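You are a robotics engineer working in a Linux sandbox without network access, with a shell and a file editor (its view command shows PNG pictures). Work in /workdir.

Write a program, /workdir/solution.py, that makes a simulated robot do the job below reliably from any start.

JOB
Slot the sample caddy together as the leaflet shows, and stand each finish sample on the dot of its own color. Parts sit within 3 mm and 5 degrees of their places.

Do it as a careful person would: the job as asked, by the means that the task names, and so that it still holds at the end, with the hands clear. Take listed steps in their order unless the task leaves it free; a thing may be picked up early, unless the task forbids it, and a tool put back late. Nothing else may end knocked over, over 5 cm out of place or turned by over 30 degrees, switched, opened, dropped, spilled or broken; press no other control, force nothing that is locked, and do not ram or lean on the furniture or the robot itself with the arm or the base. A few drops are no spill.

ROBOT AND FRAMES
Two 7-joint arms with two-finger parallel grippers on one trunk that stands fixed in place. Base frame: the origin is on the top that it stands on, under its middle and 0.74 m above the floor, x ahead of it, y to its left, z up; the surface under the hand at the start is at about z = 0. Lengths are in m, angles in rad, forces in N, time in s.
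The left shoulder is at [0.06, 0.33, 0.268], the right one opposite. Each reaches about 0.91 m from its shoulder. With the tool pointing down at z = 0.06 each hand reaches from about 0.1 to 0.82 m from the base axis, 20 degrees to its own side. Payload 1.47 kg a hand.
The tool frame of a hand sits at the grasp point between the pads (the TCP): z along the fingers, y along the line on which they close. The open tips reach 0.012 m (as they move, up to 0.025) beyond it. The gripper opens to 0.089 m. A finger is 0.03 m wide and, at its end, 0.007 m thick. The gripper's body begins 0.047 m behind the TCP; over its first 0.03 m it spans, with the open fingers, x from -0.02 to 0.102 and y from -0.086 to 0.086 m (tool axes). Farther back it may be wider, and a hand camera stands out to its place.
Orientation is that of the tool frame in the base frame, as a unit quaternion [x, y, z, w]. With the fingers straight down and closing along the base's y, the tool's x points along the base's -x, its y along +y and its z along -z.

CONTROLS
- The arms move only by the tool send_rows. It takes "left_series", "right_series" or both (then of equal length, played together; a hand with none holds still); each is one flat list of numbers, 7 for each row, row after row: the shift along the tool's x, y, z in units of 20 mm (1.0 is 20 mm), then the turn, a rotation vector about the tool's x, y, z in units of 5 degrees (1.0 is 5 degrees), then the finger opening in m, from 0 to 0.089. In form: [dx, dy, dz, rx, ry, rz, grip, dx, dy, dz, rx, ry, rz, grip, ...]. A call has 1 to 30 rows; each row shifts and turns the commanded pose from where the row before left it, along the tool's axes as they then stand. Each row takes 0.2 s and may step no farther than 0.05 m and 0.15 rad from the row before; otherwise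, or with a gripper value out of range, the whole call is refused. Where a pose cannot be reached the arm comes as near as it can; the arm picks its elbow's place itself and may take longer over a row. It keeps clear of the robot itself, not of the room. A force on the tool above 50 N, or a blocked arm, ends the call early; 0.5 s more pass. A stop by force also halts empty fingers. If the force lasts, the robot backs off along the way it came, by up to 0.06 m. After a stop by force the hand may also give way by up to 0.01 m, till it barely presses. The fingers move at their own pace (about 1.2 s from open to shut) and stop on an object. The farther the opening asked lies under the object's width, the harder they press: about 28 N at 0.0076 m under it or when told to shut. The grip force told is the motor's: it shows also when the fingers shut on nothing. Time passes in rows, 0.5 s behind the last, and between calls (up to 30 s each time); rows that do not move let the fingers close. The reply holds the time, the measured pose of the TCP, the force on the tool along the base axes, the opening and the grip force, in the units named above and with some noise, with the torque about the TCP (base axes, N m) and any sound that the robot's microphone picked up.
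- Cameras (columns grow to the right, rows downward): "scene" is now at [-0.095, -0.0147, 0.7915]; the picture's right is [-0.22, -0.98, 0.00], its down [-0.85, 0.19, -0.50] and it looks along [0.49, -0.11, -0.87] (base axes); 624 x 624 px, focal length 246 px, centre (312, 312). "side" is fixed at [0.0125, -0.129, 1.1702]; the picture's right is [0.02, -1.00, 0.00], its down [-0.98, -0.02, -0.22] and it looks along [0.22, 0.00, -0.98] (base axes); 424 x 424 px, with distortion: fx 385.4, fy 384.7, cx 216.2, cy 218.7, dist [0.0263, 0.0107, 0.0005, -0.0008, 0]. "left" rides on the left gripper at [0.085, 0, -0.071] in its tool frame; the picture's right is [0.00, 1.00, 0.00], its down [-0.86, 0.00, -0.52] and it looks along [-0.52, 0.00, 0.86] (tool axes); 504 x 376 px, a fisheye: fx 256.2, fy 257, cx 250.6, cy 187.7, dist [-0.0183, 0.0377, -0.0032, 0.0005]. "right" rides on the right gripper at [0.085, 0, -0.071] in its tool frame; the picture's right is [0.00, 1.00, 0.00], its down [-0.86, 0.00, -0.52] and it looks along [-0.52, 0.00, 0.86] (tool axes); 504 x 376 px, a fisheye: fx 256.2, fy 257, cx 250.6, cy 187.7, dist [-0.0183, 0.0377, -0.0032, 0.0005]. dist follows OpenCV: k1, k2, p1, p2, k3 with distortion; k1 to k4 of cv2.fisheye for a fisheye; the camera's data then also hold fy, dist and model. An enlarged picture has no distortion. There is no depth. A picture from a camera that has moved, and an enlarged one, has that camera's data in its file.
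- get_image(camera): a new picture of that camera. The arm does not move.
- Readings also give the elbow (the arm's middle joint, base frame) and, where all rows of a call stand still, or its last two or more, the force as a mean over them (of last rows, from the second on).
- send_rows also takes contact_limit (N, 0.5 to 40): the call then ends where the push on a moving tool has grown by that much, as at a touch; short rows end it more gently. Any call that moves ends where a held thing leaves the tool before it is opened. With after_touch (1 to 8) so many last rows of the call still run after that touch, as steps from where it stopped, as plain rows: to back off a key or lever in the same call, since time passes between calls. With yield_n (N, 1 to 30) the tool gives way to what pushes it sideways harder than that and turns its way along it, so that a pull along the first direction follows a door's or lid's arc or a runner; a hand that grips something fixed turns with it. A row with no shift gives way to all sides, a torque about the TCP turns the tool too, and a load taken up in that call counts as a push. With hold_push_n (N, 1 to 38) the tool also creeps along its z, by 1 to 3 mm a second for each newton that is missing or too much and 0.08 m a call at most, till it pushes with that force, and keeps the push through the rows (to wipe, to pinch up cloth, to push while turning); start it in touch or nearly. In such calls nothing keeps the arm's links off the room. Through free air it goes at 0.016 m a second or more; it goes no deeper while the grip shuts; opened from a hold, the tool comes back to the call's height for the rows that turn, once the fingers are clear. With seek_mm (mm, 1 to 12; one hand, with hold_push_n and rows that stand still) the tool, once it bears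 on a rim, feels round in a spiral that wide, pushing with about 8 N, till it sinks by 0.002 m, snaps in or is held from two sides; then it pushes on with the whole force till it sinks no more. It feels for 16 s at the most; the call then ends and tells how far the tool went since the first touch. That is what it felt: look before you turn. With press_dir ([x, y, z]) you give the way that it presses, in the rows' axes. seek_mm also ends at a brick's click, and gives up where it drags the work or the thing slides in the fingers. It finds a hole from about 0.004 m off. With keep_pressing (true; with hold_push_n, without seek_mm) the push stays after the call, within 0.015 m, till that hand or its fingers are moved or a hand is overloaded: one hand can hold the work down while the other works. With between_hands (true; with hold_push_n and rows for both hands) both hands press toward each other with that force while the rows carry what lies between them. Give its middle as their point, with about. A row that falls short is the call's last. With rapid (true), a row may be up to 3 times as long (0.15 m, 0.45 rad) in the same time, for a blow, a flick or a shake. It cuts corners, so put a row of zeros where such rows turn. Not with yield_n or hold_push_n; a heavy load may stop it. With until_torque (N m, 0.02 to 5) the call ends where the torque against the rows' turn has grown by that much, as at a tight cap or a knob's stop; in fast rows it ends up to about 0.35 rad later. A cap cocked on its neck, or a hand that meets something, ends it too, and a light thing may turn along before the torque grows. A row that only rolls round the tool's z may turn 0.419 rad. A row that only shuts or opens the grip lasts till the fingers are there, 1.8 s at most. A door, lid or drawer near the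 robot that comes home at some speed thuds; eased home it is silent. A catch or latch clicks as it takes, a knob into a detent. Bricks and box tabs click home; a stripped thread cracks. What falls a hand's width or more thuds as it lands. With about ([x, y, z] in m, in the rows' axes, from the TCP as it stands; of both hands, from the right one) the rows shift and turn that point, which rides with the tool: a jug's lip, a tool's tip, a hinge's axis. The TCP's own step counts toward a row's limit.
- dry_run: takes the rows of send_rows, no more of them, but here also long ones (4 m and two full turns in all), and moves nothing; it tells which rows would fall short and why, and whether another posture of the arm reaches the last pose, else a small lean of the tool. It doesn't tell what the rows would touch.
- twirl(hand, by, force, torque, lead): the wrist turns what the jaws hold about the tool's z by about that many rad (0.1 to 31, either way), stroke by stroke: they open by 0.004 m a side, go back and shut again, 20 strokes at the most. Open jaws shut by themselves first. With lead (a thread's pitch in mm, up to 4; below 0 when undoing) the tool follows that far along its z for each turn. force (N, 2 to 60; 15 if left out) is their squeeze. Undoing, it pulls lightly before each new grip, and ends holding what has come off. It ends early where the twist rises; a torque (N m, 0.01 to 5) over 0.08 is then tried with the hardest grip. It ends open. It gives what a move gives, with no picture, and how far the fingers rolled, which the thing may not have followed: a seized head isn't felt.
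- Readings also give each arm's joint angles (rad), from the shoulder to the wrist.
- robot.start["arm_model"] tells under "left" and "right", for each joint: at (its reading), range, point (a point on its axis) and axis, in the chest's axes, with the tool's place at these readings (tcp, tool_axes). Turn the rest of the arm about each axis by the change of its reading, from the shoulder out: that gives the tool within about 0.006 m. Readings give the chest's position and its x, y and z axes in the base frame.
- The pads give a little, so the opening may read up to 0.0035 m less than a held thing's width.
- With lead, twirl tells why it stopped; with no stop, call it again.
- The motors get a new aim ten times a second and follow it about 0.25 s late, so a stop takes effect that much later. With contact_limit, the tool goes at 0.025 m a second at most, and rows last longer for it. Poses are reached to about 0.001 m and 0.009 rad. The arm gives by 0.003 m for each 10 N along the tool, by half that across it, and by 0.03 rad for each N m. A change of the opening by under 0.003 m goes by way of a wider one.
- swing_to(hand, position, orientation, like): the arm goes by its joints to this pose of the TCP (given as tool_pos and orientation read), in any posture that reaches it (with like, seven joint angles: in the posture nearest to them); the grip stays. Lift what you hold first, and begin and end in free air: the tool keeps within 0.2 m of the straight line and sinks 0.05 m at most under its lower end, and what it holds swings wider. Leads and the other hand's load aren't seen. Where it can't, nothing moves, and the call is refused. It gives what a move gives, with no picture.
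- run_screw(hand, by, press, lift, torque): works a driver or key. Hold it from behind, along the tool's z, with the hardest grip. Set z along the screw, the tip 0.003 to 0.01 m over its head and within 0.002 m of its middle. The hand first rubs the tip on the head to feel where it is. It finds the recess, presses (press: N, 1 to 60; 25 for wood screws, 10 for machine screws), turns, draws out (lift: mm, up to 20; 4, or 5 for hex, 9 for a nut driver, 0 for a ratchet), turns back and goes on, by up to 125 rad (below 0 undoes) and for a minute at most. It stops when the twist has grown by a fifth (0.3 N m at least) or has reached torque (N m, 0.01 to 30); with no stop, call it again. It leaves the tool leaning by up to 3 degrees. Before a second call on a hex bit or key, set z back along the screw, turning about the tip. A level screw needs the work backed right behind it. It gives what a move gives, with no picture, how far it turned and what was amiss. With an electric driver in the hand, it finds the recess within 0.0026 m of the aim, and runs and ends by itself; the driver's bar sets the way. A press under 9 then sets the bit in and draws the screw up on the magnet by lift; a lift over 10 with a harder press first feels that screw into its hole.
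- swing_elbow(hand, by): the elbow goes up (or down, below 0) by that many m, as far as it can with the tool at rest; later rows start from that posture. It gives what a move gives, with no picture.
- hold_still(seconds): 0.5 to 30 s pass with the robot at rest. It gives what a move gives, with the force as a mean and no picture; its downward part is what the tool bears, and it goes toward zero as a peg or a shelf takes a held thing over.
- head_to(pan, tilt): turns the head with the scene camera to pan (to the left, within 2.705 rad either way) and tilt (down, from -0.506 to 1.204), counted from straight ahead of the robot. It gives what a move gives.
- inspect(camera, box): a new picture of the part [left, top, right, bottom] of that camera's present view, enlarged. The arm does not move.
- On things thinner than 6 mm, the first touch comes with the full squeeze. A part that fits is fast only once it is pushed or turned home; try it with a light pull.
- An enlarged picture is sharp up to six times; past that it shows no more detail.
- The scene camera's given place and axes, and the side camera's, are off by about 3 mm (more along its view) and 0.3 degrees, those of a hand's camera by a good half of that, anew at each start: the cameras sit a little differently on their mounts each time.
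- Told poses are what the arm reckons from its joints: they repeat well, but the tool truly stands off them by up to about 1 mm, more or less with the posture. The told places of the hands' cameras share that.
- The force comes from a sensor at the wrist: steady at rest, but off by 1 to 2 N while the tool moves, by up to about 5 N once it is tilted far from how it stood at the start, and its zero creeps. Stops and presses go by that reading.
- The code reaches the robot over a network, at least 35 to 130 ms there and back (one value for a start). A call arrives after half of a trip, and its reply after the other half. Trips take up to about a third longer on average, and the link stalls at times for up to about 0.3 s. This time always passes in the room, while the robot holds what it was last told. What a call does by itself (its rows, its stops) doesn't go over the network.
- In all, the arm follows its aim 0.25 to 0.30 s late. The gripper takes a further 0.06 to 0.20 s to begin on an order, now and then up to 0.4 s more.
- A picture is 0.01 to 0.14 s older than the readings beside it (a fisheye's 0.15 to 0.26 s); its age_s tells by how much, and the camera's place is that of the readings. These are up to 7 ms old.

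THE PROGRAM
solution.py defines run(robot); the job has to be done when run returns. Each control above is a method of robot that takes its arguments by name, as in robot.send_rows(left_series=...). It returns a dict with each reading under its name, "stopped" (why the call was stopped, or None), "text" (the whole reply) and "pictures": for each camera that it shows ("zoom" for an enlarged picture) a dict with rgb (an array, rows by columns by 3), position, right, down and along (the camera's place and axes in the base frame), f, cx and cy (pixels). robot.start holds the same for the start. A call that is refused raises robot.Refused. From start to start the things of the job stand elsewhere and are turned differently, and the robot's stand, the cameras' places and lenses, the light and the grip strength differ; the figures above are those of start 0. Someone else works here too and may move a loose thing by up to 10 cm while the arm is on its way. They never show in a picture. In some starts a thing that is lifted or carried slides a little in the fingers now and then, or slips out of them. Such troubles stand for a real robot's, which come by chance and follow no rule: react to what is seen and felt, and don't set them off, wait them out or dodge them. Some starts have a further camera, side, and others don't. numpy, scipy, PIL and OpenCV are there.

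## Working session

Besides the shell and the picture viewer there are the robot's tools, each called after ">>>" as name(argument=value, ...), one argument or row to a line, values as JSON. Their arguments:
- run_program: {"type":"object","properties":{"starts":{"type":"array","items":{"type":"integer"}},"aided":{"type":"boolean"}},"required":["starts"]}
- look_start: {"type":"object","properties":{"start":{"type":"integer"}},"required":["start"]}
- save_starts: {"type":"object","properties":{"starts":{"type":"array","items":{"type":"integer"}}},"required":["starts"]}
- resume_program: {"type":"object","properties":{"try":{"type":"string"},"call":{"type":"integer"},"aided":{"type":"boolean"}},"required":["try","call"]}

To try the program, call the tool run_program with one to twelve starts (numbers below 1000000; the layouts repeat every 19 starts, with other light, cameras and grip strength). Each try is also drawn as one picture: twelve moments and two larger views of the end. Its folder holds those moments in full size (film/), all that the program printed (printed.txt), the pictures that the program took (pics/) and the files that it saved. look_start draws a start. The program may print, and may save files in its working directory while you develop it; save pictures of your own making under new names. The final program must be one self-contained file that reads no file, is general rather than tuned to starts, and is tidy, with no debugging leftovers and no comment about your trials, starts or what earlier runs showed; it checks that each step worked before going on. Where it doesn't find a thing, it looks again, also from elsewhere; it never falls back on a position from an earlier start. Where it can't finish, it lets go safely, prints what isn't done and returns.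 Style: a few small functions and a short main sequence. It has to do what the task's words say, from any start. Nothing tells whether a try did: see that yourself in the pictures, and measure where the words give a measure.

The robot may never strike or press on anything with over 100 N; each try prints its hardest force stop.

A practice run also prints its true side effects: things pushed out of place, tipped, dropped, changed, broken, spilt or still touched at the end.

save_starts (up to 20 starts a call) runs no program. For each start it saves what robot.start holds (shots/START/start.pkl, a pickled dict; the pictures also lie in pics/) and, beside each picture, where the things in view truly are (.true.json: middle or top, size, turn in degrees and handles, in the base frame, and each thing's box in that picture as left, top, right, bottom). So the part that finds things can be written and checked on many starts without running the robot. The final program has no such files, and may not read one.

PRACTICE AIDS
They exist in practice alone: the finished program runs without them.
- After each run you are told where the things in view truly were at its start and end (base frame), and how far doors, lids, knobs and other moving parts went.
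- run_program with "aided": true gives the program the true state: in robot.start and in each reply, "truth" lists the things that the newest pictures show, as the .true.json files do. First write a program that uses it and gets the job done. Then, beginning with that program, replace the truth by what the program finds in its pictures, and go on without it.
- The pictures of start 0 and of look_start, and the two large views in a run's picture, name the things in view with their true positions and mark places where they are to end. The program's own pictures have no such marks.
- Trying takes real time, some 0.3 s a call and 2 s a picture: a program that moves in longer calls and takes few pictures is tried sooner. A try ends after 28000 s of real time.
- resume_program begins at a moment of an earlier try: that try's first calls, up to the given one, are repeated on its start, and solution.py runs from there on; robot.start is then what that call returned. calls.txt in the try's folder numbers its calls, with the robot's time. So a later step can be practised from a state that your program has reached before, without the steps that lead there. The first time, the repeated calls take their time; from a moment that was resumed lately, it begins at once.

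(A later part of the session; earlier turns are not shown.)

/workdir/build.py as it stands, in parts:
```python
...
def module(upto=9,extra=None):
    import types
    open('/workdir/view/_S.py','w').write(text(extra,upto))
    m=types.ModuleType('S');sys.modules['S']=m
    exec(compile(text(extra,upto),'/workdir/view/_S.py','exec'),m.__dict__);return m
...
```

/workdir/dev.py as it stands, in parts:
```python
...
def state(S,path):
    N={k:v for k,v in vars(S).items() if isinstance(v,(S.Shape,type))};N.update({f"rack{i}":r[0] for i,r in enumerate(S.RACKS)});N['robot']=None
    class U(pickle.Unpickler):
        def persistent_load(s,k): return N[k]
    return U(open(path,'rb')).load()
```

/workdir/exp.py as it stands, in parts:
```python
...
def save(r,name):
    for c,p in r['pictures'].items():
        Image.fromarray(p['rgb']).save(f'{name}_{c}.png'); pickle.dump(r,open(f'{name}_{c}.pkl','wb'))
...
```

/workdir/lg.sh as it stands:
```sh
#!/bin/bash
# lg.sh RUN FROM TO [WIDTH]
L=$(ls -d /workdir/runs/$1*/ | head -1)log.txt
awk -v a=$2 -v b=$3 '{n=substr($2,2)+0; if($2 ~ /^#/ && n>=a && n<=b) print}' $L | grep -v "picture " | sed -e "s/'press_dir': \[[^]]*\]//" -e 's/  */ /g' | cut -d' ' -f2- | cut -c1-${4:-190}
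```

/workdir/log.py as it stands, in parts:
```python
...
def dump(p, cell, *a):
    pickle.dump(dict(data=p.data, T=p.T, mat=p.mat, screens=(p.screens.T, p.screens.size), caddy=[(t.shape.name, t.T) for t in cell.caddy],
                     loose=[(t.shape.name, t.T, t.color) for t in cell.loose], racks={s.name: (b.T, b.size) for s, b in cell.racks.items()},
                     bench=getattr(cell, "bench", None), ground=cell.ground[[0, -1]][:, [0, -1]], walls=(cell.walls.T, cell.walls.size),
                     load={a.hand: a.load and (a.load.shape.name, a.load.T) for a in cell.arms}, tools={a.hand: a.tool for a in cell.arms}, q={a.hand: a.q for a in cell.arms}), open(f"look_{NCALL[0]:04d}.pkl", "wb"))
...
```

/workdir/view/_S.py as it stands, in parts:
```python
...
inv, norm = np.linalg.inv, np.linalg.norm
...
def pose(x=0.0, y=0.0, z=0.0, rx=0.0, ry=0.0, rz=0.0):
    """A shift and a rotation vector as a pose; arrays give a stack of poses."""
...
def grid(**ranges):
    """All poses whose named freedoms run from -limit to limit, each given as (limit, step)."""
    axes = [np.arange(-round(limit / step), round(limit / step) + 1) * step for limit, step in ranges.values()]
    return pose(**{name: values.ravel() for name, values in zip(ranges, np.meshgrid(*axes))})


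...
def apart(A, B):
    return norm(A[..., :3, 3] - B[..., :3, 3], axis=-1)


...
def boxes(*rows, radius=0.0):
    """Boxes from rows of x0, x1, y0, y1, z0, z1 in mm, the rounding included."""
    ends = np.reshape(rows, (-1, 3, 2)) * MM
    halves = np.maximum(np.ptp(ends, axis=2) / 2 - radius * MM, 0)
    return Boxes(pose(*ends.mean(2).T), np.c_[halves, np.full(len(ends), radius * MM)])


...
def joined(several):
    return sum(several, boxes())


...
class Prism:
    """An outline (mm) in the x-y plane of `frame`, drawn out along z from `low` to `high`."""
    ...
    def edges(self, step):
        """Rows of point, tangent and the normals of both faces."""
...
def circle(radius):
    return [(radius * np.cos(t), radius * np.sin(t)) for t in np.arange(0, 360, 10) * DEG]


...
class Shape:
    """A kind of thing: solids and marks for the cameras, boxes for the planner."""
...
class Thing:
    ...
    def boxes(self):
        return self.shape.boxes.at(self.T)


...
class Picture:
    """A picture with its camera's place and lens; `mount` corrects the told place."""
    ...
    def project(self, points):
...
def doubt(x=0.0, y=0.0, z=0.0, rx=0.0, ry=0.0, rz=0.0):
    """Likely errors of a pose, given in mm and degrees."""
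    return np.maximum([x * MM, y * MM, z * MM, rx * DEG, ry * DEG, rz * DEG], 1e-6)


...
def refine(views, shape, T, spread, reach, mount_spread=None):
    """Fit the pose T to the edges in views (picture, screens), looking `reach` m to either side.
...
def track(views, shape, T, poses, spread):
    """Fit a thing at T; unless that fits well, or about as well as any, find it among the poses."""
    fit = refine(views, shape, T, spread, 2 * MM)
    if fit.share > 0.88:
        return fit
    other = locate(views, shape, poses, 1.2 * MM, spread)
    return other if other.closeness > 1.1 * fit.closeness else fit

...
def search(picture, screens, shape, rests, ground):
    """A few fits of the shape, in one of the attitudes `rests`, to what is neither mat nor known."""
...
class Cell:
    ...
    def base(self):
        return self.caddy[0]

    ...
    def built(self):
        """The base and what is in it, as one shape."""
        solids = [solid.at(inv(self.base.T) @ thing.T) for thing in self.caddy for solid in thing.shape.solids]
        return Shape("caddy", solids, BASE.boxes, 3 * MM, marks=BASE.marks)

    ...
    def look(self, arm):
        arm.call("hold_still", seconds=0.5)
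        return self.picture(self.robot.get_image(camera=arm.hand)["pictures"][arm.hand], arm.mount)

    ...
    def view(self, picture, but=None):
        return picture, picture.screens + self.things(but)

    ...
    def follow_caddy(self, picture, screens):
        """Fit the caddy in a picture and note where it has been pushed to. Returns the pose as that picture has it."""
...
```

View /workdir/view/a.png

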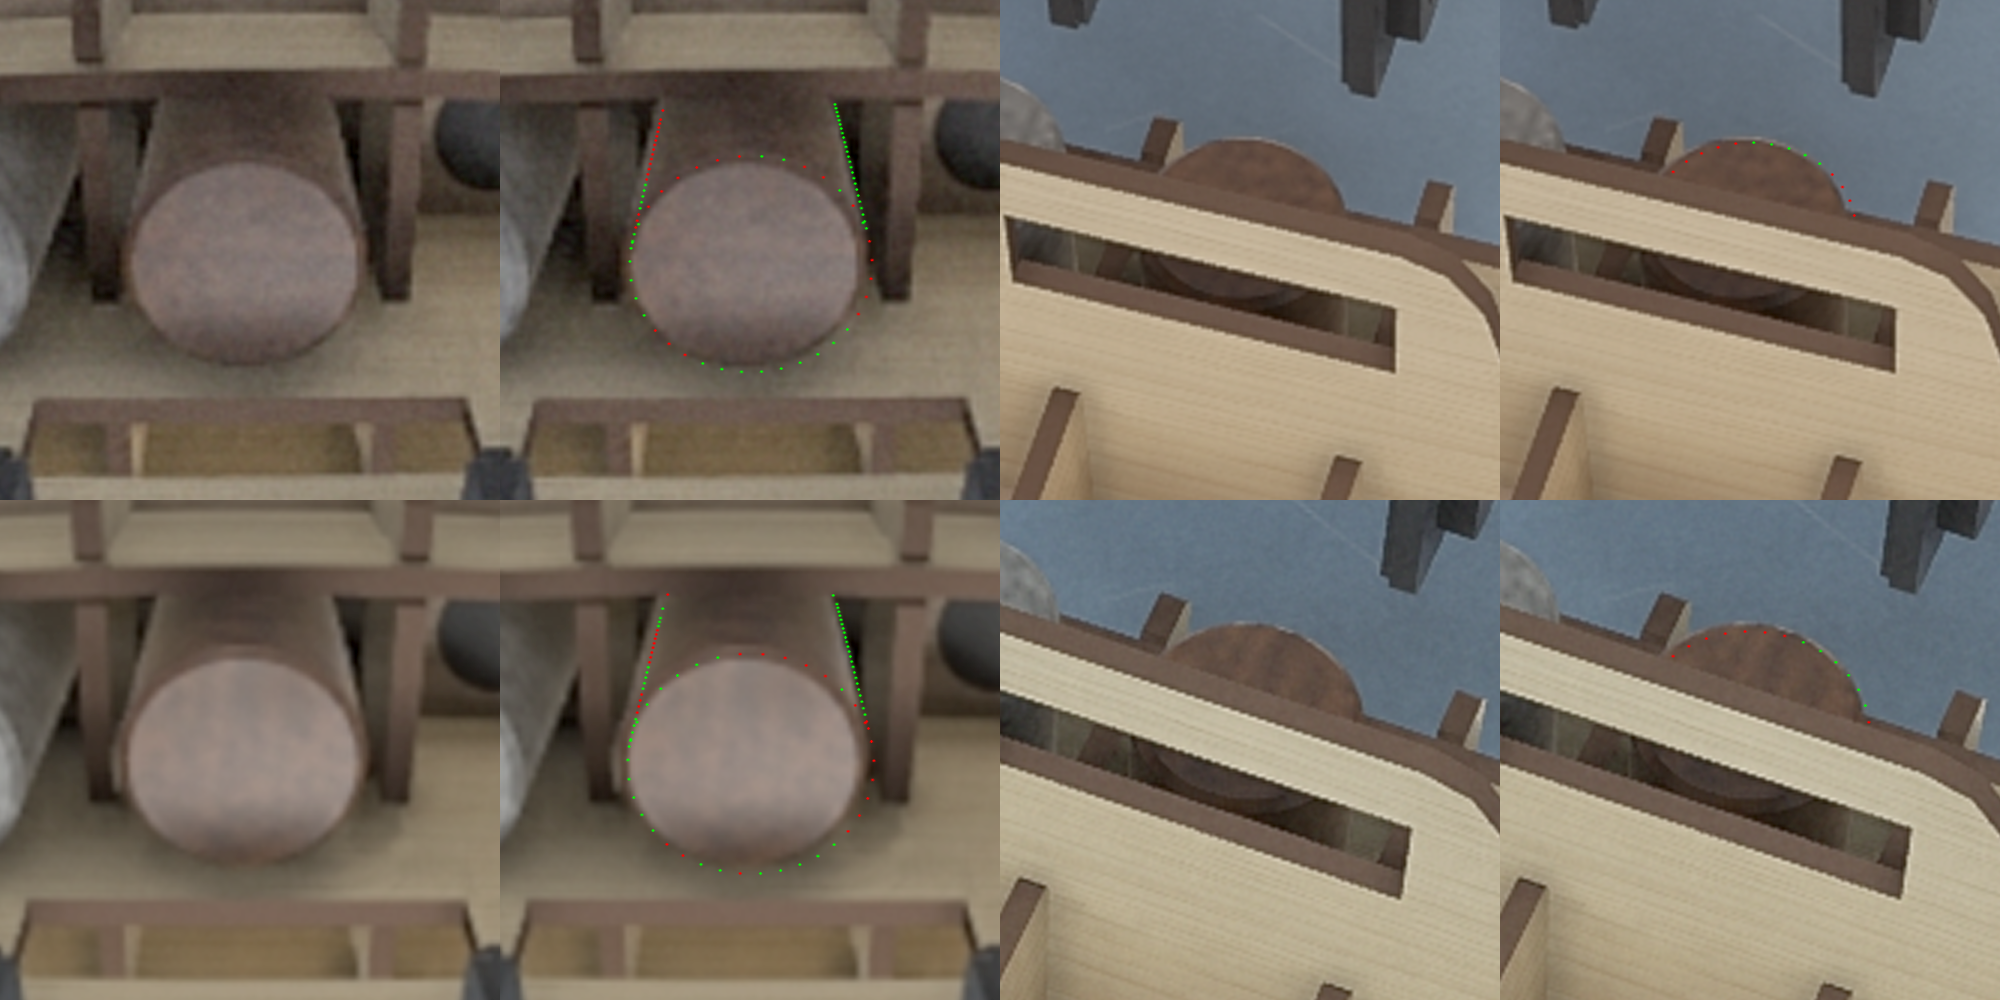

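```bash
cd /workdir && ls runs/019_start60 | grep -v "look_\|state_" ; cat > t_seat.py <<'EOF'
import sys,glob,re,numpy as np,pickle,build,dev
S=build.module();np.set_printoptions(precision=2,floatmode='fixed',sign=' ')
V=lambda s:np.array(s.split(),float)
MM=S.MM
old=S.SAMPLE
new=S.Shape("finish sample",[S.Prism(S.circle(22.5),2,78),S.Prism(S.circle(20.5),78,80)],old.boxes,3*MM,12)
new.edges=np.vstack([old.edges,new.edges[(new.edges[:,0,2]>0.0799)]])
rows={};
for run in sorted(sum((glob.glob(f'runs/{a}*') for a in sys.argv[1:]),[])):
    L=open(run+'/log.txt').read().split('\n')
    for i,l in enumerate(L):
        if ' plan ' in l: kind=l.split(' at ')[0].split('plan ')[1]
        if m:=re.search(r'lower (\w+) off \[(.*?)\]',l): off=V(m.group(2))
        if (m:=re.search(r'#(\d+) is_seated (\w+)',l)) and 'sample' in kind:
            n=int(m.group(1));p,c=dev.look(S,f'{run}/look_{n-1:04d}.pkl');z,_=dev.look(S,f'{run}/look_{n:04d}.pkl')
            th=c.loose[-1];seat=S.inv(c.base.T)@th.T;B=c.follow_caddy(p,S.boxes());T=B@seat
            f=S.refine([(z,z.screens+S.joined(t.boxes for t in c.loose))],c.built(),B,S.doubt(),0.005,S.doubt(2,2,1,0.05,0.05,0.1));z.T=z.T@f.mount
            vs=[c.view(q,but=th) for q in (p,z)]
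            for name,sh in (('old',old),('new',new)):
                for sx in (0,4):
                    T0=T@S.pose(*(T[:3,:3].T@B[:3,1]*sx*MM))
                    f=S.track(vs,sh,T0,T0@S.grid(x=(0.006,0.002),y=(0.006,0.002)),S.doubt(1.5,1.5,0,0,0,0))
                    e=(f.T-T)[:2,3]*1e3
                    rows.setdefault((name,sx),[]).append([*(e-off[:2]),np.hypot(*e),f.share,f.closeness,int(run[-2:]),n])
for k,r in rows.items():
    r=np.array(r);print(k,len(r),'mean',r.mean(0)[:5],'std',r.std(0)[:2],'max off',np.sort(r[:,2])[-4:],'min share',np.sort(r[:,3])[:4],r[r[:,2].argmax(),5:])
EOF
python3 t_seat.py 018 019
```

```text
calls.txt
film
film.png
log.txt
pics
printed.txt
solution.py
('old', 0) 74 mean [-0.13  0.29  1.01  0.88  0.77] std [ 0.86  0.59] max off [ 2.09  2.76  2.95  3.43] min share [ 0.72  0.73  0.74  0.75] [  64.00  366.00]
('old', 4) 74 mean [-0.17  0.32  1.14  0.87  0.77] std [ 0.95  0.72] max off [ 2.69  2.84  3.02  3.46] min share [ 0.69  0.69  0.71  0.72] [  64.00  366.00]
('new', 0) 74 mean [-0.28  0.28  0.94  0.81  0.68] std [ 0.71  0.57] max off [ 1.93  2.01  2.07  2.47] min share [ 0.69  0.71  0.71  0.71] [  61.00  396.00]
('new', 4) 74 mean [-0.26  0.30  0.98  0.81  0.68] std [ 0.76  0.59] max off [ 2.06  2.18  2.48  2.51] min share [ 0.69  0.70  0.71  0.72] [  62.00  529.00]
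```

```bash
cd /workdir && cat > t_seat2.py <<'EOF'
import sys,glob,re,numpy as np,pickle,build,dev
S=build.module();np.set_printoptions(precision=2,floatmode='fixed',sign=' ')
V=lambda s:np.array(s.split(),float)
MM=S.MM
old=S.SAMPLE
new=S.Shape("finish sample",[S.Prism(S.circle(22.5),2,78),S.Prism(S.circle(20.5),78,80)],old.boxes,3*MM,12)
new.edges=np.vstack([old.edges,new.edges[(new.edges[:,0,2]>0.0799)]])
rows=[]
for run in sorted(sum((glob.glob(f'runs/{a}*') for a in sys.argv[1:]),[])):
    L=open(run+'/log.txt').read().split('\n')
    for i,l in enumerate(L):
        if ' plan ' in l: kind=l.split(' at ')[0].split('plan ')[1];hand='left' if 'arm left' in l else 'right';lean=V(re.search(r'grip \[(.*?)\]',l).group(1))[4];looks=[];ups=[]
        if (m:=re.search(r'#(\d+) +picture (left|right)',l)) and 'looks' in dir(): looks.append(int(m.group(1)))
        if m:=re.search(r'#(\d+) line_up tool off',l): ups.append(int(m.group(1)))
        if m:=re.search(r'lower (\w+) off \[(.*?)\]',l): off=V(m.group(2))
        if (m:=re.search(r'#(\d+) is_seated (\w+)',l)) and 'sample' in kind:
            n=int(m.group(1));p,c=dev.look(S,f'{run}/look_{n-1:04d}.pkl');z,_=dev.look(S,f'{run}/look_{n:04d}.pkl')
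            th=c.loose[-1];seat=S.inv(c.base.T)@th.T;B=c.follow_caddy(p,S.boxes());T=B@seat
            f=S.refine([(z,z.screens+S.joined(t.boxes for t in c.loose))],c.built(),B,S.doubt(),0.005,S.doubt(2,2,1,0.05,0.05,0.1));z.T=z.T@f.mount
            vs=[c.view(q,but=th) for q in (p,z)]
            f=S.track(vs,new,T,T@S.grid(x=(0.006,0.002),y=(0.006,0.002)),S.doubt(1.5,1.5,0,0,0,0))
            e=T[:3,:3].T@((f.T-T)[:3,3]*1e3-off*[1,1,0])
            # pick
            p,c=dev.look(S,f'{run}/look_{looks[1]:04d}.pkl');tool=c.d['tools'][hand]
            t=min((t for t in c.loose if t.shape is old),key=lambda t:S.apart(t.T,tool))
            a,b=(S.refine([c.view(p,but=t)],sh,t.T,S.doubt(3,3,0.3,0.2,0.2,0),0.002) for sh in (old,new))
            dp=(S.inv(a.T)@b.T)[:3,3]*1e3
            p,c=dev.look(S,f'{run}/look_{ups[-1]-1:04d}.pkl');H=c.d['tools'][hand]@c.d['load'][hand][1]
            h0,h1=((S.inv(H)@S.refine([(p,p.screens)],sh,H,S.doubt(1,0.5,0.05,0.4,0.05,0),0.0015).T)[:3,3]*1e3 for sh in (old,new))
            rows.append([lean,*e[:2],*dp[:2],h0[0],h1[0],h1[1]])
r=np.array(rows);pickle.dump(r,open('/tmp/r.pkl','wb'))
for sel in (r[:,0]==0,r[:,0]!=0):
    print(sel.sum(),'mean',r[sel].mean(0),'\nstd',r[sel].std(0));print(np.corrcoef(r[sel][:,1:].T)[:2])
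EOF
python3 t_seat2.py 018 019
```

```text
67 mean [ 0.00  0.09 -0.20  0.02 -0.00  0.08  0.09  0.12] 
std [ 0.00  0.76  0.55  0.02  0.01  0.61  0.61  0.30]
[[ 1.00  0.12 -0.05  0.03  0.58  0.57 -0.06]
 [ 0.12  1.00 -0.02  0.04  0.13  0.13  0.30]]
7 mean [12.86  0.42  0.31 -0.02  0.09  0.21  0.14  0.06] 
std [ 12.49   0.92   0.68   0.05   0.22   0.44   0.41   0.31]
[[ 1.00  0.32 -0.50  0.47  0.60  0.14  0.22]
 [ 0.32  1.00 -0.57  0.45  0.08 -0.56  0.43]]
```

```bash
cd /workdir && ./lg.sh 019_start70 298 335 260 | grep -v "refine\|locate\|search"; echo; ./lg.sh 019_start64 285 312 260 | grep -v "refine\|locate\|search"; sed -n 296,302p runs/019_start64/calls.txt | cut -c1-400
```

```text
#298 send_rows left 492.7 [312.8 13.9 198.5] F [0.3, -0.1, -0.2] gap 0.03 0.0 
#298 put done
#301 is_seated True
#301 ===== 10 corner clip
#301 plan corner clip at [ 149.96 -248.73 -0. 81.69] arm left grip [ 6.47 0. 38.15 0. 15. 0. ] q [ 1.22 0.58 0.03 1.29 0.22 1.39 -2.09] cost 16 [-0.09 -0.39 -0.6 ]
#302 swing_to left 498.5 [ 200.8 -256.5 208.2] F [0.3, 0.0, -0.2] gap 0.03 0.0 
#303 send_rows left 499.9 [ 200.8 -256.5 208.2] F [0.4, 0.1, 0.0] gap 0.0332 0.1 
#306 send_rows left 507.0 [ 170.2 -249.6 89.5] F [0.5, -0.1, 0.0] gap 0.0332 0.1 {'contact_limit': 6} left hand out of reach, approached as far as the arm can: row 5 (row 5: the arm would meet the other arm; short by 0.006 m and 0.017 rad)
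#307 send_rows left 508.9 [ 198.7 -253.3 197.7] F [0.1, -0.2, -0.5] gap 0.0332 0.1 
#307 take FAILED the left hand is held up on its way
#307 plan corner clip at [ 150.3 -248.11 0.08 3.71] arm left grip [ -6.47 0. 38.15 0. -15. 0. ] q [1.18 0.49 0.07 1.45 0.23 1.28 1.23] cost 18 [-0.09 -0.39 -0.6 ]
#308 swing_to left 512.5 [ 366.9 -251.9 268.6] F [0.6, -0.1, 0.2] gap 0.0332 0.0 
#309 swing_to left 515.3 [ 202.1 -244.3 207.9] F [0.6, -0.1, -0.1] gap 0.0332 0.0 
#310 send_rows left 516.1 [ 202.3 -244.4 207.9] F [0.6, 0.0, -0.2] gap 0.0332 0.0 
#313 send_rows left 523.8 [ 167.8 -246.8 82.7] F [0.5, 0.0, -0.1] gap 0.0332 0.0 {'contact_limit': 6} 
#316 send_rows left 527.5 [ 155.4 -247.3 37.8] F [0.4, 0.4, 0.1] gap 0.0332 0.0 {'contact_limit': 6} 
#317 send_rows left 528.9 [ 156.1 -247.3 37.8] F [0.5, 0.1, -0.1] gap 0.0232 28.1 
#318 send_rows left 530.7 [ 201.7 -244.5 208. ] F [0.5, 0.1, 0.1] gap 0.0232 28.2 
#319 swing_to left 532.3 [ 236.3 -222.3 216.8] F [0.6, 0.0, -0.2] gap 0.0232 28.1 
#320 swing_to left 534.5 [ 286.6 -183.4 208.4] F [0.5, -0.1, -0.6] gap 0.0232 28.4 
#323 line_up tool off home [ -27.83 0.67 -108.34 0.22 -0.08 -0.4 ] lag [-0.21 -0.21 -0.33 -0.05 -0.04 0.23]
#324 send_rows left 540.6 [ 287.4 -182.3 114.3] F [0.4, 0.3, -0.3] gap 0.0232 28.9 {'contact_limit': 6} 
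#327 line_up tool off home [ -5.13 -0.47 -17.13 -0.14 -0.02 0.6 ] lag [-0.42 0.05 0.15 0.28 -0.07 0.08]
#328 send_rows left 543.7 [ 286.9 -183.9 108. ] F [0.4, 0.5, 0.2] gap 0.0232 28.0 {'contact_limit': 8} stopped in row 2 (left hand): touch 
#329 send_rows left 545.0 [ 286.9 -184.2 107.6] F [0.5, 0.3, -0.3] gap 0.0228 28.2 {'contact_limit': 12} stopped in row 1 (left hand): touch 
#330 send_rows left 553.8 [ 289.7 -180.4 95.9] F [-0.4, 0.9, 0.6] gap 0.0228 28.0 {'hold_push_n': 10, 'seek_mm': 3, } stopped in row 1 (left hand): it sank and bears again, or is held from two sides; the commanded pose is now the measured one the left tool wen
#331 send_rows left 554.6 [ 289.4 -181.4 95.6] F [-2.1, 3.2, 8.6] gap 0.0228 27.7 {'contact_limit': 12} 
#331 lower True off [ 2.49 1.44 -1.13]
#332 send_rows left 556.3 [ 289.4 -181.2 95.6] F [0.6, 0.4, -0.5] gap 0.03 0.0 
#333 send_rows left 557.7 [ 289.7 -180.5 193.1] F [0.5, 0.4, -0.6] gap 0.03 0.0 
#333 put done

#287 is_seated True
#287 ===== 10 corner clip
#287 plan corner clip at [56.86 74.14 -0. 8.85] arm left grip [24.68 0. 31.68 0. 45. 0. ] q [ 0.47 -0.07 0.03 2.28 0.45 1.6 -2.63] cost 55 [ 0.02 -0.29 -0.53]
#288 swing_to left 459.9 [250.9 91.4 216.5] F [0.6, 0.5, 0.0] gap 0.03 0.1 
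#289 swing_to left 461.7 [249.5 104. 202. ] F [0.4, 0.1, -0.5] gap 0.03 0.0 
#290 send_rows left 463.1 [249.4 103.9 201.9] F [0.3, 0.0, -0.2] gap 0.0327 0.0 
#293 send_rows left 472.6 [125.9 85. 76.8] F [0.5, 0.0, 0.1] gap 0.0327 0.0 {'contact_limit': 6} 
#296 send_rows left 476.8 [80.6 78.1 31.1] F [0.2, 0.3, 0.0] gap 0.0327 0.1 {'contact_limit': 6} 
#297 send_rows left 478.2 [80.6 78.2 31.1] F [0.2, 0.2, 0.1] gap 0.0227 27.9 
#298 send_rows left 480.6 [248.3 104.4 201.5] F [-0.1, 0.0, -0.3] gap 0.0227 28.2 
#299 swing_to left 483.3 [234.4 74.7 273. ] F [-0.1, -0.1, 0.2] gap 0.0227 27.9 
#299 put FAILED swing_to was refused: it found no way there; nothing moved
#300 swing_to left 486.7 [255.3 6.4 270.9] F [0.4, 0.0, -0.2] gap 0.0227 27.9 
#301 swing_to left 487.5 [255.3 6.5 270.9] F [0.4, 0.1, -0.4] gap 0.0227 28.1 
#302 swing_to left 490.4 [288.3 -1.2 201.7] F [0.5, 0.2, -0.2] gap 0.0227 27.8 
#305 line_up tool off home [ 79.01 2.44 -79.25 0.05 -0.27 -0.51] lag [ 0.22 0.86 0.01 -0.19 -0.22 -0.22]
#306 send_rows left 496.7 [286. -0.5 108.1] F [0.3, -0.2, 0.3] gap 0.0227 28.2 {'contact_limit': 6} 
#309 line_up tool off home [ 13.21 0.09 -12.84 -0.38 -0.23 0.07] lag [ 0.43 0.24 -0. -0.21 -0.2 -0.09]
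#310 send_rows left 500.4 [286.6 -1.3 90.4] F [0.2, -0.2, 1.1] gap 0.0227 28.3 {'contact_limit': 8} stopped in row 2 (left hand): touch 
#310 lower True off [ 0.83 -0.56 0.82]
#311 send_rows left 501.4 [286.4 -0.2 90.2] F [-0.1, 0.3, 0.4] gap 0.03 0.1 
#312 send_rows left 502.8 [286.3 -0.3 198. ] F [0.2, 0.1, 0.0] gap 0.03 0.1 
#312 put done
296 476.8 s send_rows
297 478.2 s send_rows
298 480.6 s send_rows
299 483.3 s swing_to
300 486.7 s swing_to
301 487.5 s swing_to
302 490.4 s swing_to
```

```bash
cd /workdir && ./lg.sh 019_start70 310 327 200 | grep "refine\|locate"; for r in runs/019_* runs/018_*; do awk -v r=${r##*start} '/ plan /{k=$4" "$5} /seek_mm/{s=1} /lower (True|False)/{ if(s) print r,k,$2,$4,$5,$6,$7,$8,$9; s=0}' $r/log.txt; done
```

```text
#312 refine track corner clip [ 149.87 -248.28 -0.01 0. 0.03 -175.9 ] share 0.96 shown 0.99 close 0.82 moved [ 0.44 0.15 -0.09 -0.02 0.02 0.39]
#315 refine track corner clip [ 149.63 -248.33 -0.34 0.08 0.05 -175.63] share 0.97 shown 1.00 close 0.85 moved [ 0.25 0.03 -0.33 -0.01 0.05 0.28]
#323 refine track corner clip [ 287.39 -176.24 169.21 0.04 -0.06 84.1 ] share 0.58 shown 0.63 close 0.47 moved [-0. 0.11 -1.2 -0.26 0. -0.07]
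#323 locate corner clip [ 287.44 -176.25 168.75 -0.02 -0.11 83.97] share 0.67 shown 0.59 close 0.54 moved [-0. 0.07 -1.66 -0.34 -0. -0.2 ]
#323 refine measure_held corner clip [ 287.33 -176.31 170.39 0.02 -0.09 84.65] share 0.58 shown 0.93 close 0.43 moved [-0.07 0.17 -0.02 -0.3 -0.01 0.48]
#323 refine track caddy [351.87 -86.25 20.32 -0.02 0.13 -5.73] share 0.92 shown 0.77 close 0.83 moved [-0.32 0.59 0.32 -0.03 0.13 -0.06]
#327 refine track corner clip [ 287.33 -175.06 75.61 0.11 -0.07 83.82] share 0.77 shown 0.56 close 0.57 moved [-0. 0.08 -1.09 -0.23 -0. 0.13]
#327 locate corner clip [ 287.19 -175.05 75.55 0.02 -0.15 83.82] share 0.74 shown 0.62 close 0.56 moved [-0. 0.22 -1.15 -0.34 -0. 0.14]
#327 refine measure_held corner clip [ 287.33 -175.15 76.67 0.4 0.18 83.74] share 0.52 shown 0.73 close 0.43 moved [-0.08 0.07 -0.02 0.12 -0.01 0.05]
#327 refine track caddy [351.93 -86.37 20.6 0.02 0. -5.76] share 0.90 shown 0.72 close 0.78 moved [ 0.07 -0.12 0.6 0.02 0. -0.03]
60 short divider #84 True off [-0.6 0.38 -0.36] 
61 short divider #118 True off [ 0.27 0.1 -0.72]
62 short divider #138 False off [-1.59 -0.48 4.32] 
62 short divider #146 False off [-2.81 0.54 4.56] 
62 short divider #154 False off [-1.83 -0.22 4.39] 
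62 short divider #168 False off [-3.05 0.06 4.32] 
62 short divider #176 False off [-3.03 0.36 4.1 ]
62 short divider #184 False off [-2.07 0.06 3.77] 
62 short divider #198 False off [-3.05 0.32 3.67] 
62 short divider #206 False off [-2.81 0.2 3.9 ]
62 short divider #214 False off [-1.61 0.17 3.59] 
62 short divider #244 True off [-0.39 1. 2.29] 
62 corner clip #399 True off [-1.04 -0.73 -3.6 ]
64 corner clip #282 True off [ 0.45 0.11 -1.71]
66 short divider #112 True off [-9.23 1.03 -2.06] 
68 short divider #139 True off [-0.34 0.79 -1.03] 
69 short divider #113 True off [-9.61 -0.08 -1.71] 
70 short divider #66 True off [-0.64 -1.37 0.95] 
70 short divider #145 True off [-0.4 -0.35 0.27] 
70 corner clip #331 True off [ 2.49 1.44 -1.13]
71 short divider #92 True off [-1.2 -0.27 -0.5 ]
45 short divider #84 True off [-1.2 0.5 -0.33] 
45 short divider #112 True off [-6.54 2.45 -1.53] 
51 short divider #57 True off [ 0.04 -1.19 -0.46]
51 short divider #85 True off [-1.78 -1.63 -0.75] 
58 short divider #87 True off [-1.11 -1.18 -0.52] 
58 corner clip #239 True off [ 1.42 -0.49 -1.74]
58 corner clip #296 True off [-3.07 -2.26 1.69] 
```

```bash
cd /workdir && for a in "019_start66 104 113" "019_start69 105 114" "018_start45 104 113" "019_start60 79 84" "019_start70 61 66"; do ./lg.sh $a 520 | grep -v "refine track short\|locate\|search\|swing\|measure_held" | sed -e 's/the commanded pose is now the measured one//' -e 's/stopped in row//' -e "s/'hold_push_n': 10, 'seek_mm': 3,//" | tail -7; echo; done
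```

```text
#108 line_up tool off home [ 0.23 -1.39 -16.44 -0.09 0.2 -0.15] lag [ 0.03 -0.92 -0.34 0.02 0.24 -0.11]
#109 send_rows left 176.4 [406.1 196.3 75.6] F [-0.4, -0.1, 1.0] gap 0.006 23.3 {'contact_limit': 8}  2 (left hand): touch 
#110 send_rows left 177.5 [405.9 196.5 75.1] F [0.2, -1.0, -0.2] gap 0.006 23.6 {'contact_limit': 12}  1 (left hand): touch 
#111 send_rows left 192.2 [396.9 196.5 63.4] F [3.2, -2.3, 7.8] gap 0.006 23.2 { } the left tool went since the first touch: [-0.009, 0.0008, -0.002]
#112 send_rows left 193.3 [396.6 196.7 63.4] F [-0.1, -0.4, 0.9] gap 0.006 23.4 {'contact_limit': 12}  1 (left hand): touch 
#112 lower True off [-9.23 1.03 -2.06]
#113 send_rows left 195.0 [397.1 195.8 63.4] F [-0.2, 0.0, 0.1] gap 0.0128 0.0 

#109 line_up tool off home [ 0.02 0.09 -16.1 0.2 0.17 -0.02] lag [-0.33 0.02 -0.24 0.19 0.18 0.02]
#110 send_rows left 196.4 [356.6 45.3 72.2] F [-0.6, -0.1, 0.1] gap 0.0061 27.7 {'contact_limit': 8}  2 (left hand): touch 
#111 send_rows left 197.5 [356.6 45.2 71.8] F [0.0, -0.2, -0.4] gap 0.0061 27.8 {'contact_limit': 12}  1 (left hand): touch 
#112 send_rows left 211.0 [346.9 45.4 63.2] F [4.5, -2.1, 6.4] gap 0.0061 27.4 { } the left tool went since the first touch: [-0.0097, 0.0003, -0.0011]
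#113 send_rows left 211.8 [346.9 45.4 63.1] F [1.2, 0.8, 15.8] gap 0.0061 27.4 {'contact_limit': 12} 
#113 lower True off [-9.61 -0.08 -1.71]
#114 send_rows left 213.2 [346.9 45.4 63.1] F [-0.1, -0.1, 0.2] gap 0.0128 0.1 

#108 line_up tool off home [ -0.59 -0.43 -16.17 -0.09 0.02 -0.03] lag [-0.53 -0.61 -0.47 -0.12 0.03 0.02]
#109 send_rows left 179.6 [356.5 146.1 73.5] F [-0.4, -0.4, 0.6] gap 0.006 22.6 {'contact_limit': 8}  2 (left hand): touch 
#110 send_rows left 180.7 [356.4 146. 72.8] F [-0.3, -0.2, -0.6] gap 0.006 22.8 {'contact_limit': 12}  1 (left hand): touch 
#111 send_rows left 198.4 [349.9 148.3 64. ] F [6.0, 5.2, 6.6] gap 0.006 22.4 { } the left tool went since the first touch: [-0.0066, 0.0025, -0.0012]
#112 send_rows left 199.5 [349.9 148.4 64. ] F [-0.3, 0.5, 0.7] gap 0.006 22.5 {'contact_limit': 12}  1 (left hand): touch 
#112 lower True off [-6.54 2.45 -1.53]
#113 send_rows left 201.0 [349.9 148.4 63.9] F [-0.1, -0.1, -0.2] gap 0.0129 0.1 

#80 refine track caddy [353.07 113.33 20.47 0.07 0.16 -5.78] share 0.97 shown 0.83 close 0.82 moved [ 0.25 -0.69 0.47 0.06 0.16 0. ]
#80 line_up tool off home [ -0. -0.1 -15.64 -0.05 0.1 -0.09] lag [ 0.29 0.48 -0.02 -0.21 0.09 -0.07]
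#81 send_rows left 151.4 [349.9 81.7 73.8] F [-0.7, 0.9, 0.5] gap 0.0061 27.0 {'contact_limit': 8}  2 (left hand): touch 
#82 send_rows left 152.5 [349.8 81.6 73.6] F [-0.9, 1.2, 1.1] gap 0.0061 27.3 {'contact_limit': 12}  1 (left hand): touch 
#83 send_rows left 155.0 [349.1 81.9 65.4] F [0.1, 0.2, 0.2] gap 0.0061 27.2 { }  1 (left hand): it sank and bears again, or is held from two sides;  the left tool went since the first touch: [-0.001, 0.0005, -0.0081]
#84 send_rows left 156.2 [349. 81.8 65.3] F [-0.8, 0.6, 0.3] gap 0.0061 27.3 {'contact_limit': 12}  1 (left hand): touch 
#84 lower True off [-0.6 0.38 -0.36]

#62 refine track caddy [351.91 -85.57 19.67 0.01 -0. -5.96] share 0.99 shown 0.74 close 0.94 moved [ 0.34 0.44 -0.33 0.01 -0. 0.05]
#62 line_up tool off home [ 0.24 -0.33 -16.55 0.38 0.18 -0.22] lag [-0.16 -0.04 -0.26 0.28 0.1 -0.24]
#63 send_rows right 121.7 [ 342.2 -181.4 73.4] F [-0.6, 0.0, 0.3] gap 0.006 27.1 {'contact_limit': 8}  2 (right hand): touch 
#64 send_rows right 122.8 [ 342.3 -181.4 73.4] F [-0.2, -0.2, 1.1] gap 0.006 27.7 {'contact_limit': 12}  1 (right hand): touch 
#65 send_rows right 127.5 [ 341.5 -183. 65.2] F [0.5, 0.5, 0.6] gap 0.006 27.4 { }  1 (right hand): it sank and bears again, or is held from two sides;  the right tool went since the first touch: [-0.0011, -0.0014, -0.0083]
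#66 send_rows right 128.6 [ 341.4 -182.9 65.2] F [0.2, 0.4, 0.3] gap 0.006 27.4 {'contact_limit': 12}  1 (right hand): touch 
#66 lower True off [-0.64 -1.37 0.95]
```

View /workdir/runs/019_start69/film.png

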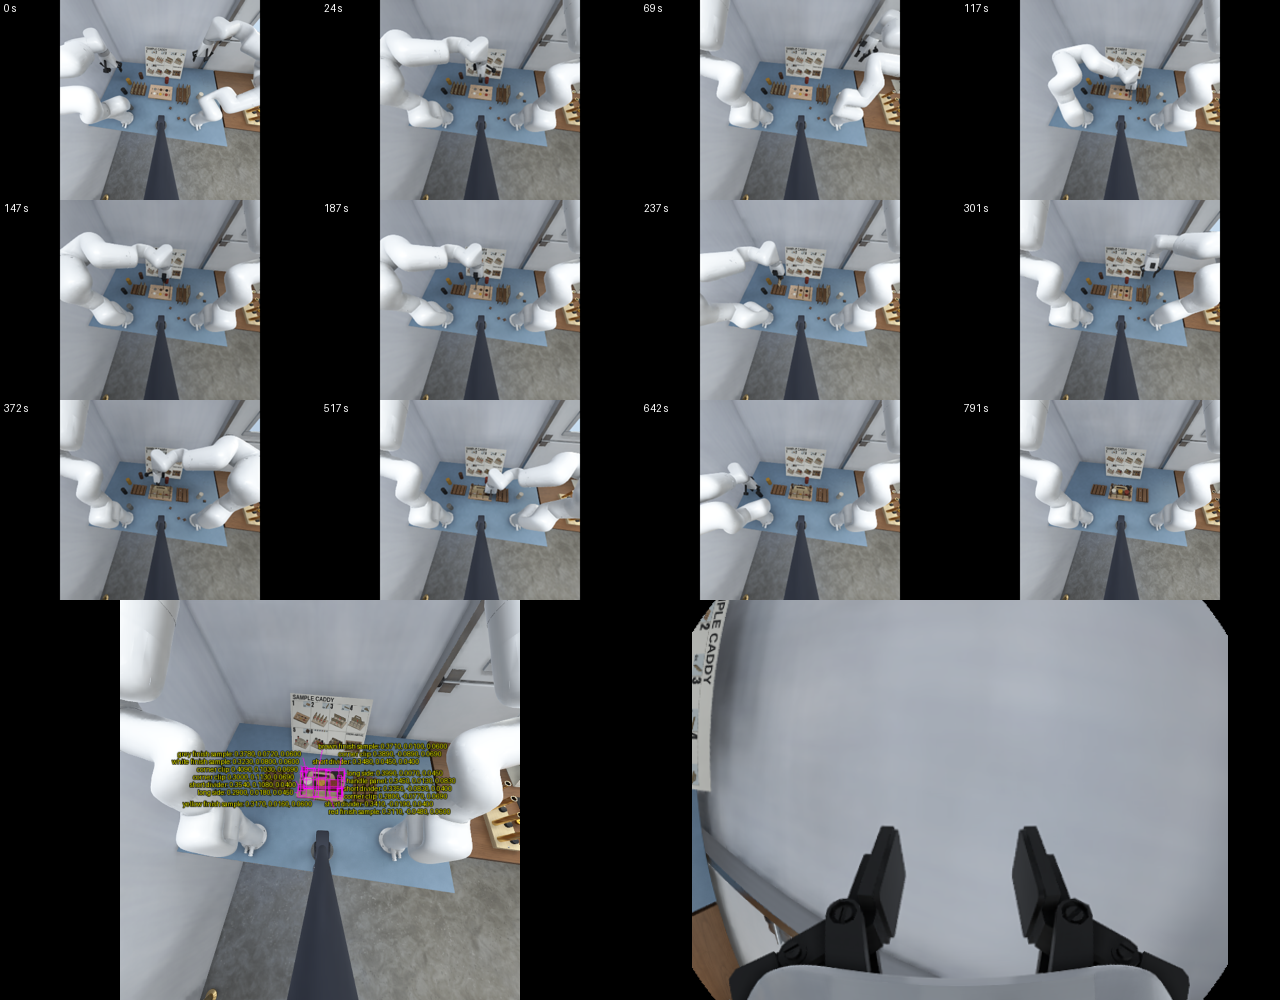

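```bash
cd /workdir && ls runs/019_start69/film | head -30; python3 - <<'EOF'
from PIL import Image
import numpy as np
ims=[]
for r in ('69','62','67'):
    im=np.array(Image.open(f'runs/019_start{r}/film.png').convert('RGB'));print(im.shape)
    ims.append(np.array(Image.fromarray(im[750:820,280:370]).resize((630,490),Image.LANCZOS)))
Image.fromarray(np.hstack(ims)).save('view/a.png')
EOF
```

```text
00_0s.png
01_24s.png
02_69s.png
03_117s.png
04_147s.png
05_187s.png
06_237s.png
07_301s.png
08_372s.png
09_517s.png
10_642s.png
11_791s.png
(1000, 1280, 3)
(1000, 1280, 3)
(1000, 1280, 3)
```

View /workdir/view/a.png

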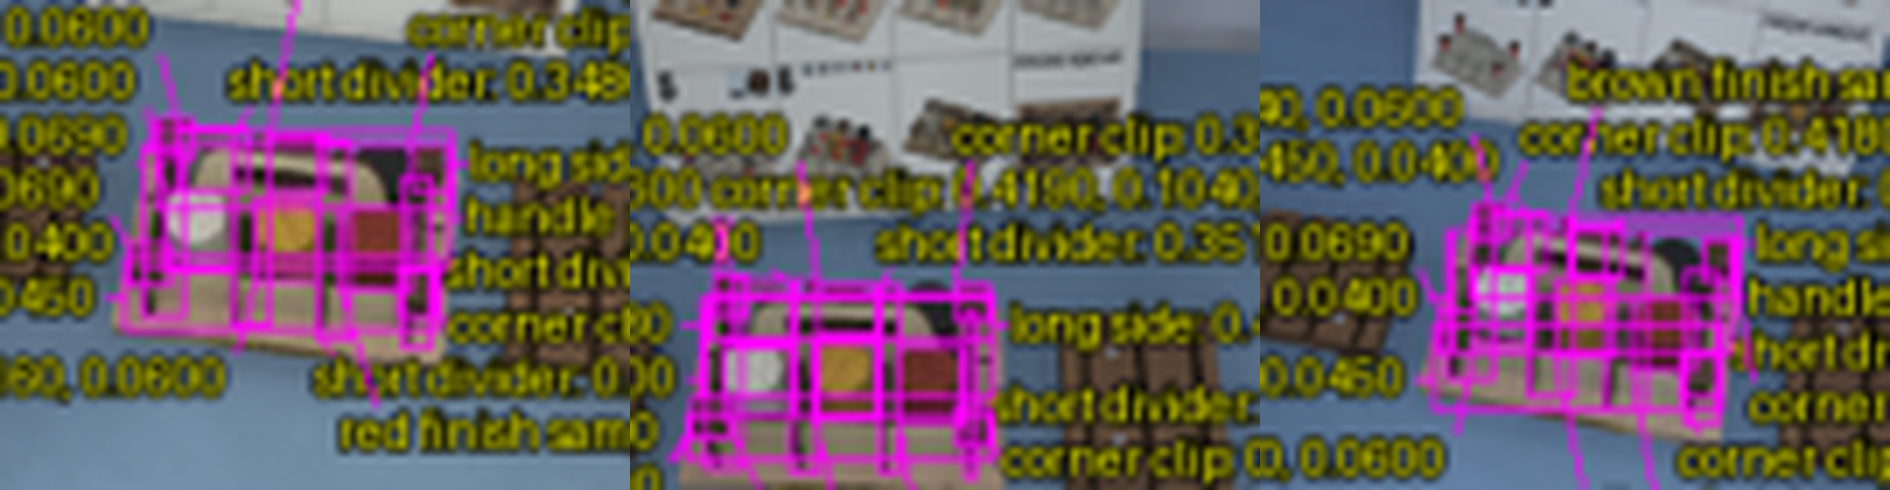

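```bash
cd /workdir && python3 - <<'EOF'
from PIL import Image
import numpy as np,build,glob
from dev import *
S=build.module()
for r in ('69','62','67','66','68'):
    im=np.array(Image.open(f'runs/019_start{r}/film.png').convert('RGB')).astype(float)[600:1000,120:520]
    m=np.clip(np.minimum(im[...,0],im[...,2])-im[...,1]-40,0,None)
    v,u=np.indices(m.shape);cu,cv=((m*u).sum()/m.sum()+.5)*624/400,((m*v).sum()/m.sum()+.5)*624/400
    st=sorted(glob.glob(f'runs/019_start{r}/state_*'));c0,_=state(S,st[0]);c1,_=state(S,st[-1])
    p=S.Picture(c0.scene.data,c0.scene_mount)
    print(r,'marks',np.array([cu,cv]),'- first',np.array([cu,cv])-p.project(c0.base.T[:3,3]+[0,0,0.04]),'- last',np.array([cu,cv])-p.project(c1.base.T[:3,3]+[0,0,0.04]),(c1.base.T-c0.base.T)[:2,3]*1e3)
EOF
```

```text
69 marks [314.05 283.92] - first [-0.1   3.04] - last [-0.23  0.95] [-8.11 -0.64]
62 marks [296.15 315.88] - first [-1.68  0.5 ] - last [-1.77  0.94] [ 1.79 -0.4 ]
67 marks [322.02 303.23] - first [-0.6   2.05] - last [-0.63  2.2 ] [ 0.64 -0.08]
66 marks [329.65 284.78] - first [-2.18  3.98] - last [-0.91  2.24] [-7.7   1.37]
68 marks [324.71 290.23] - first [-1.12  1.4 ] - last [-1.26  1.31] [-0.15 -0.59]
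```

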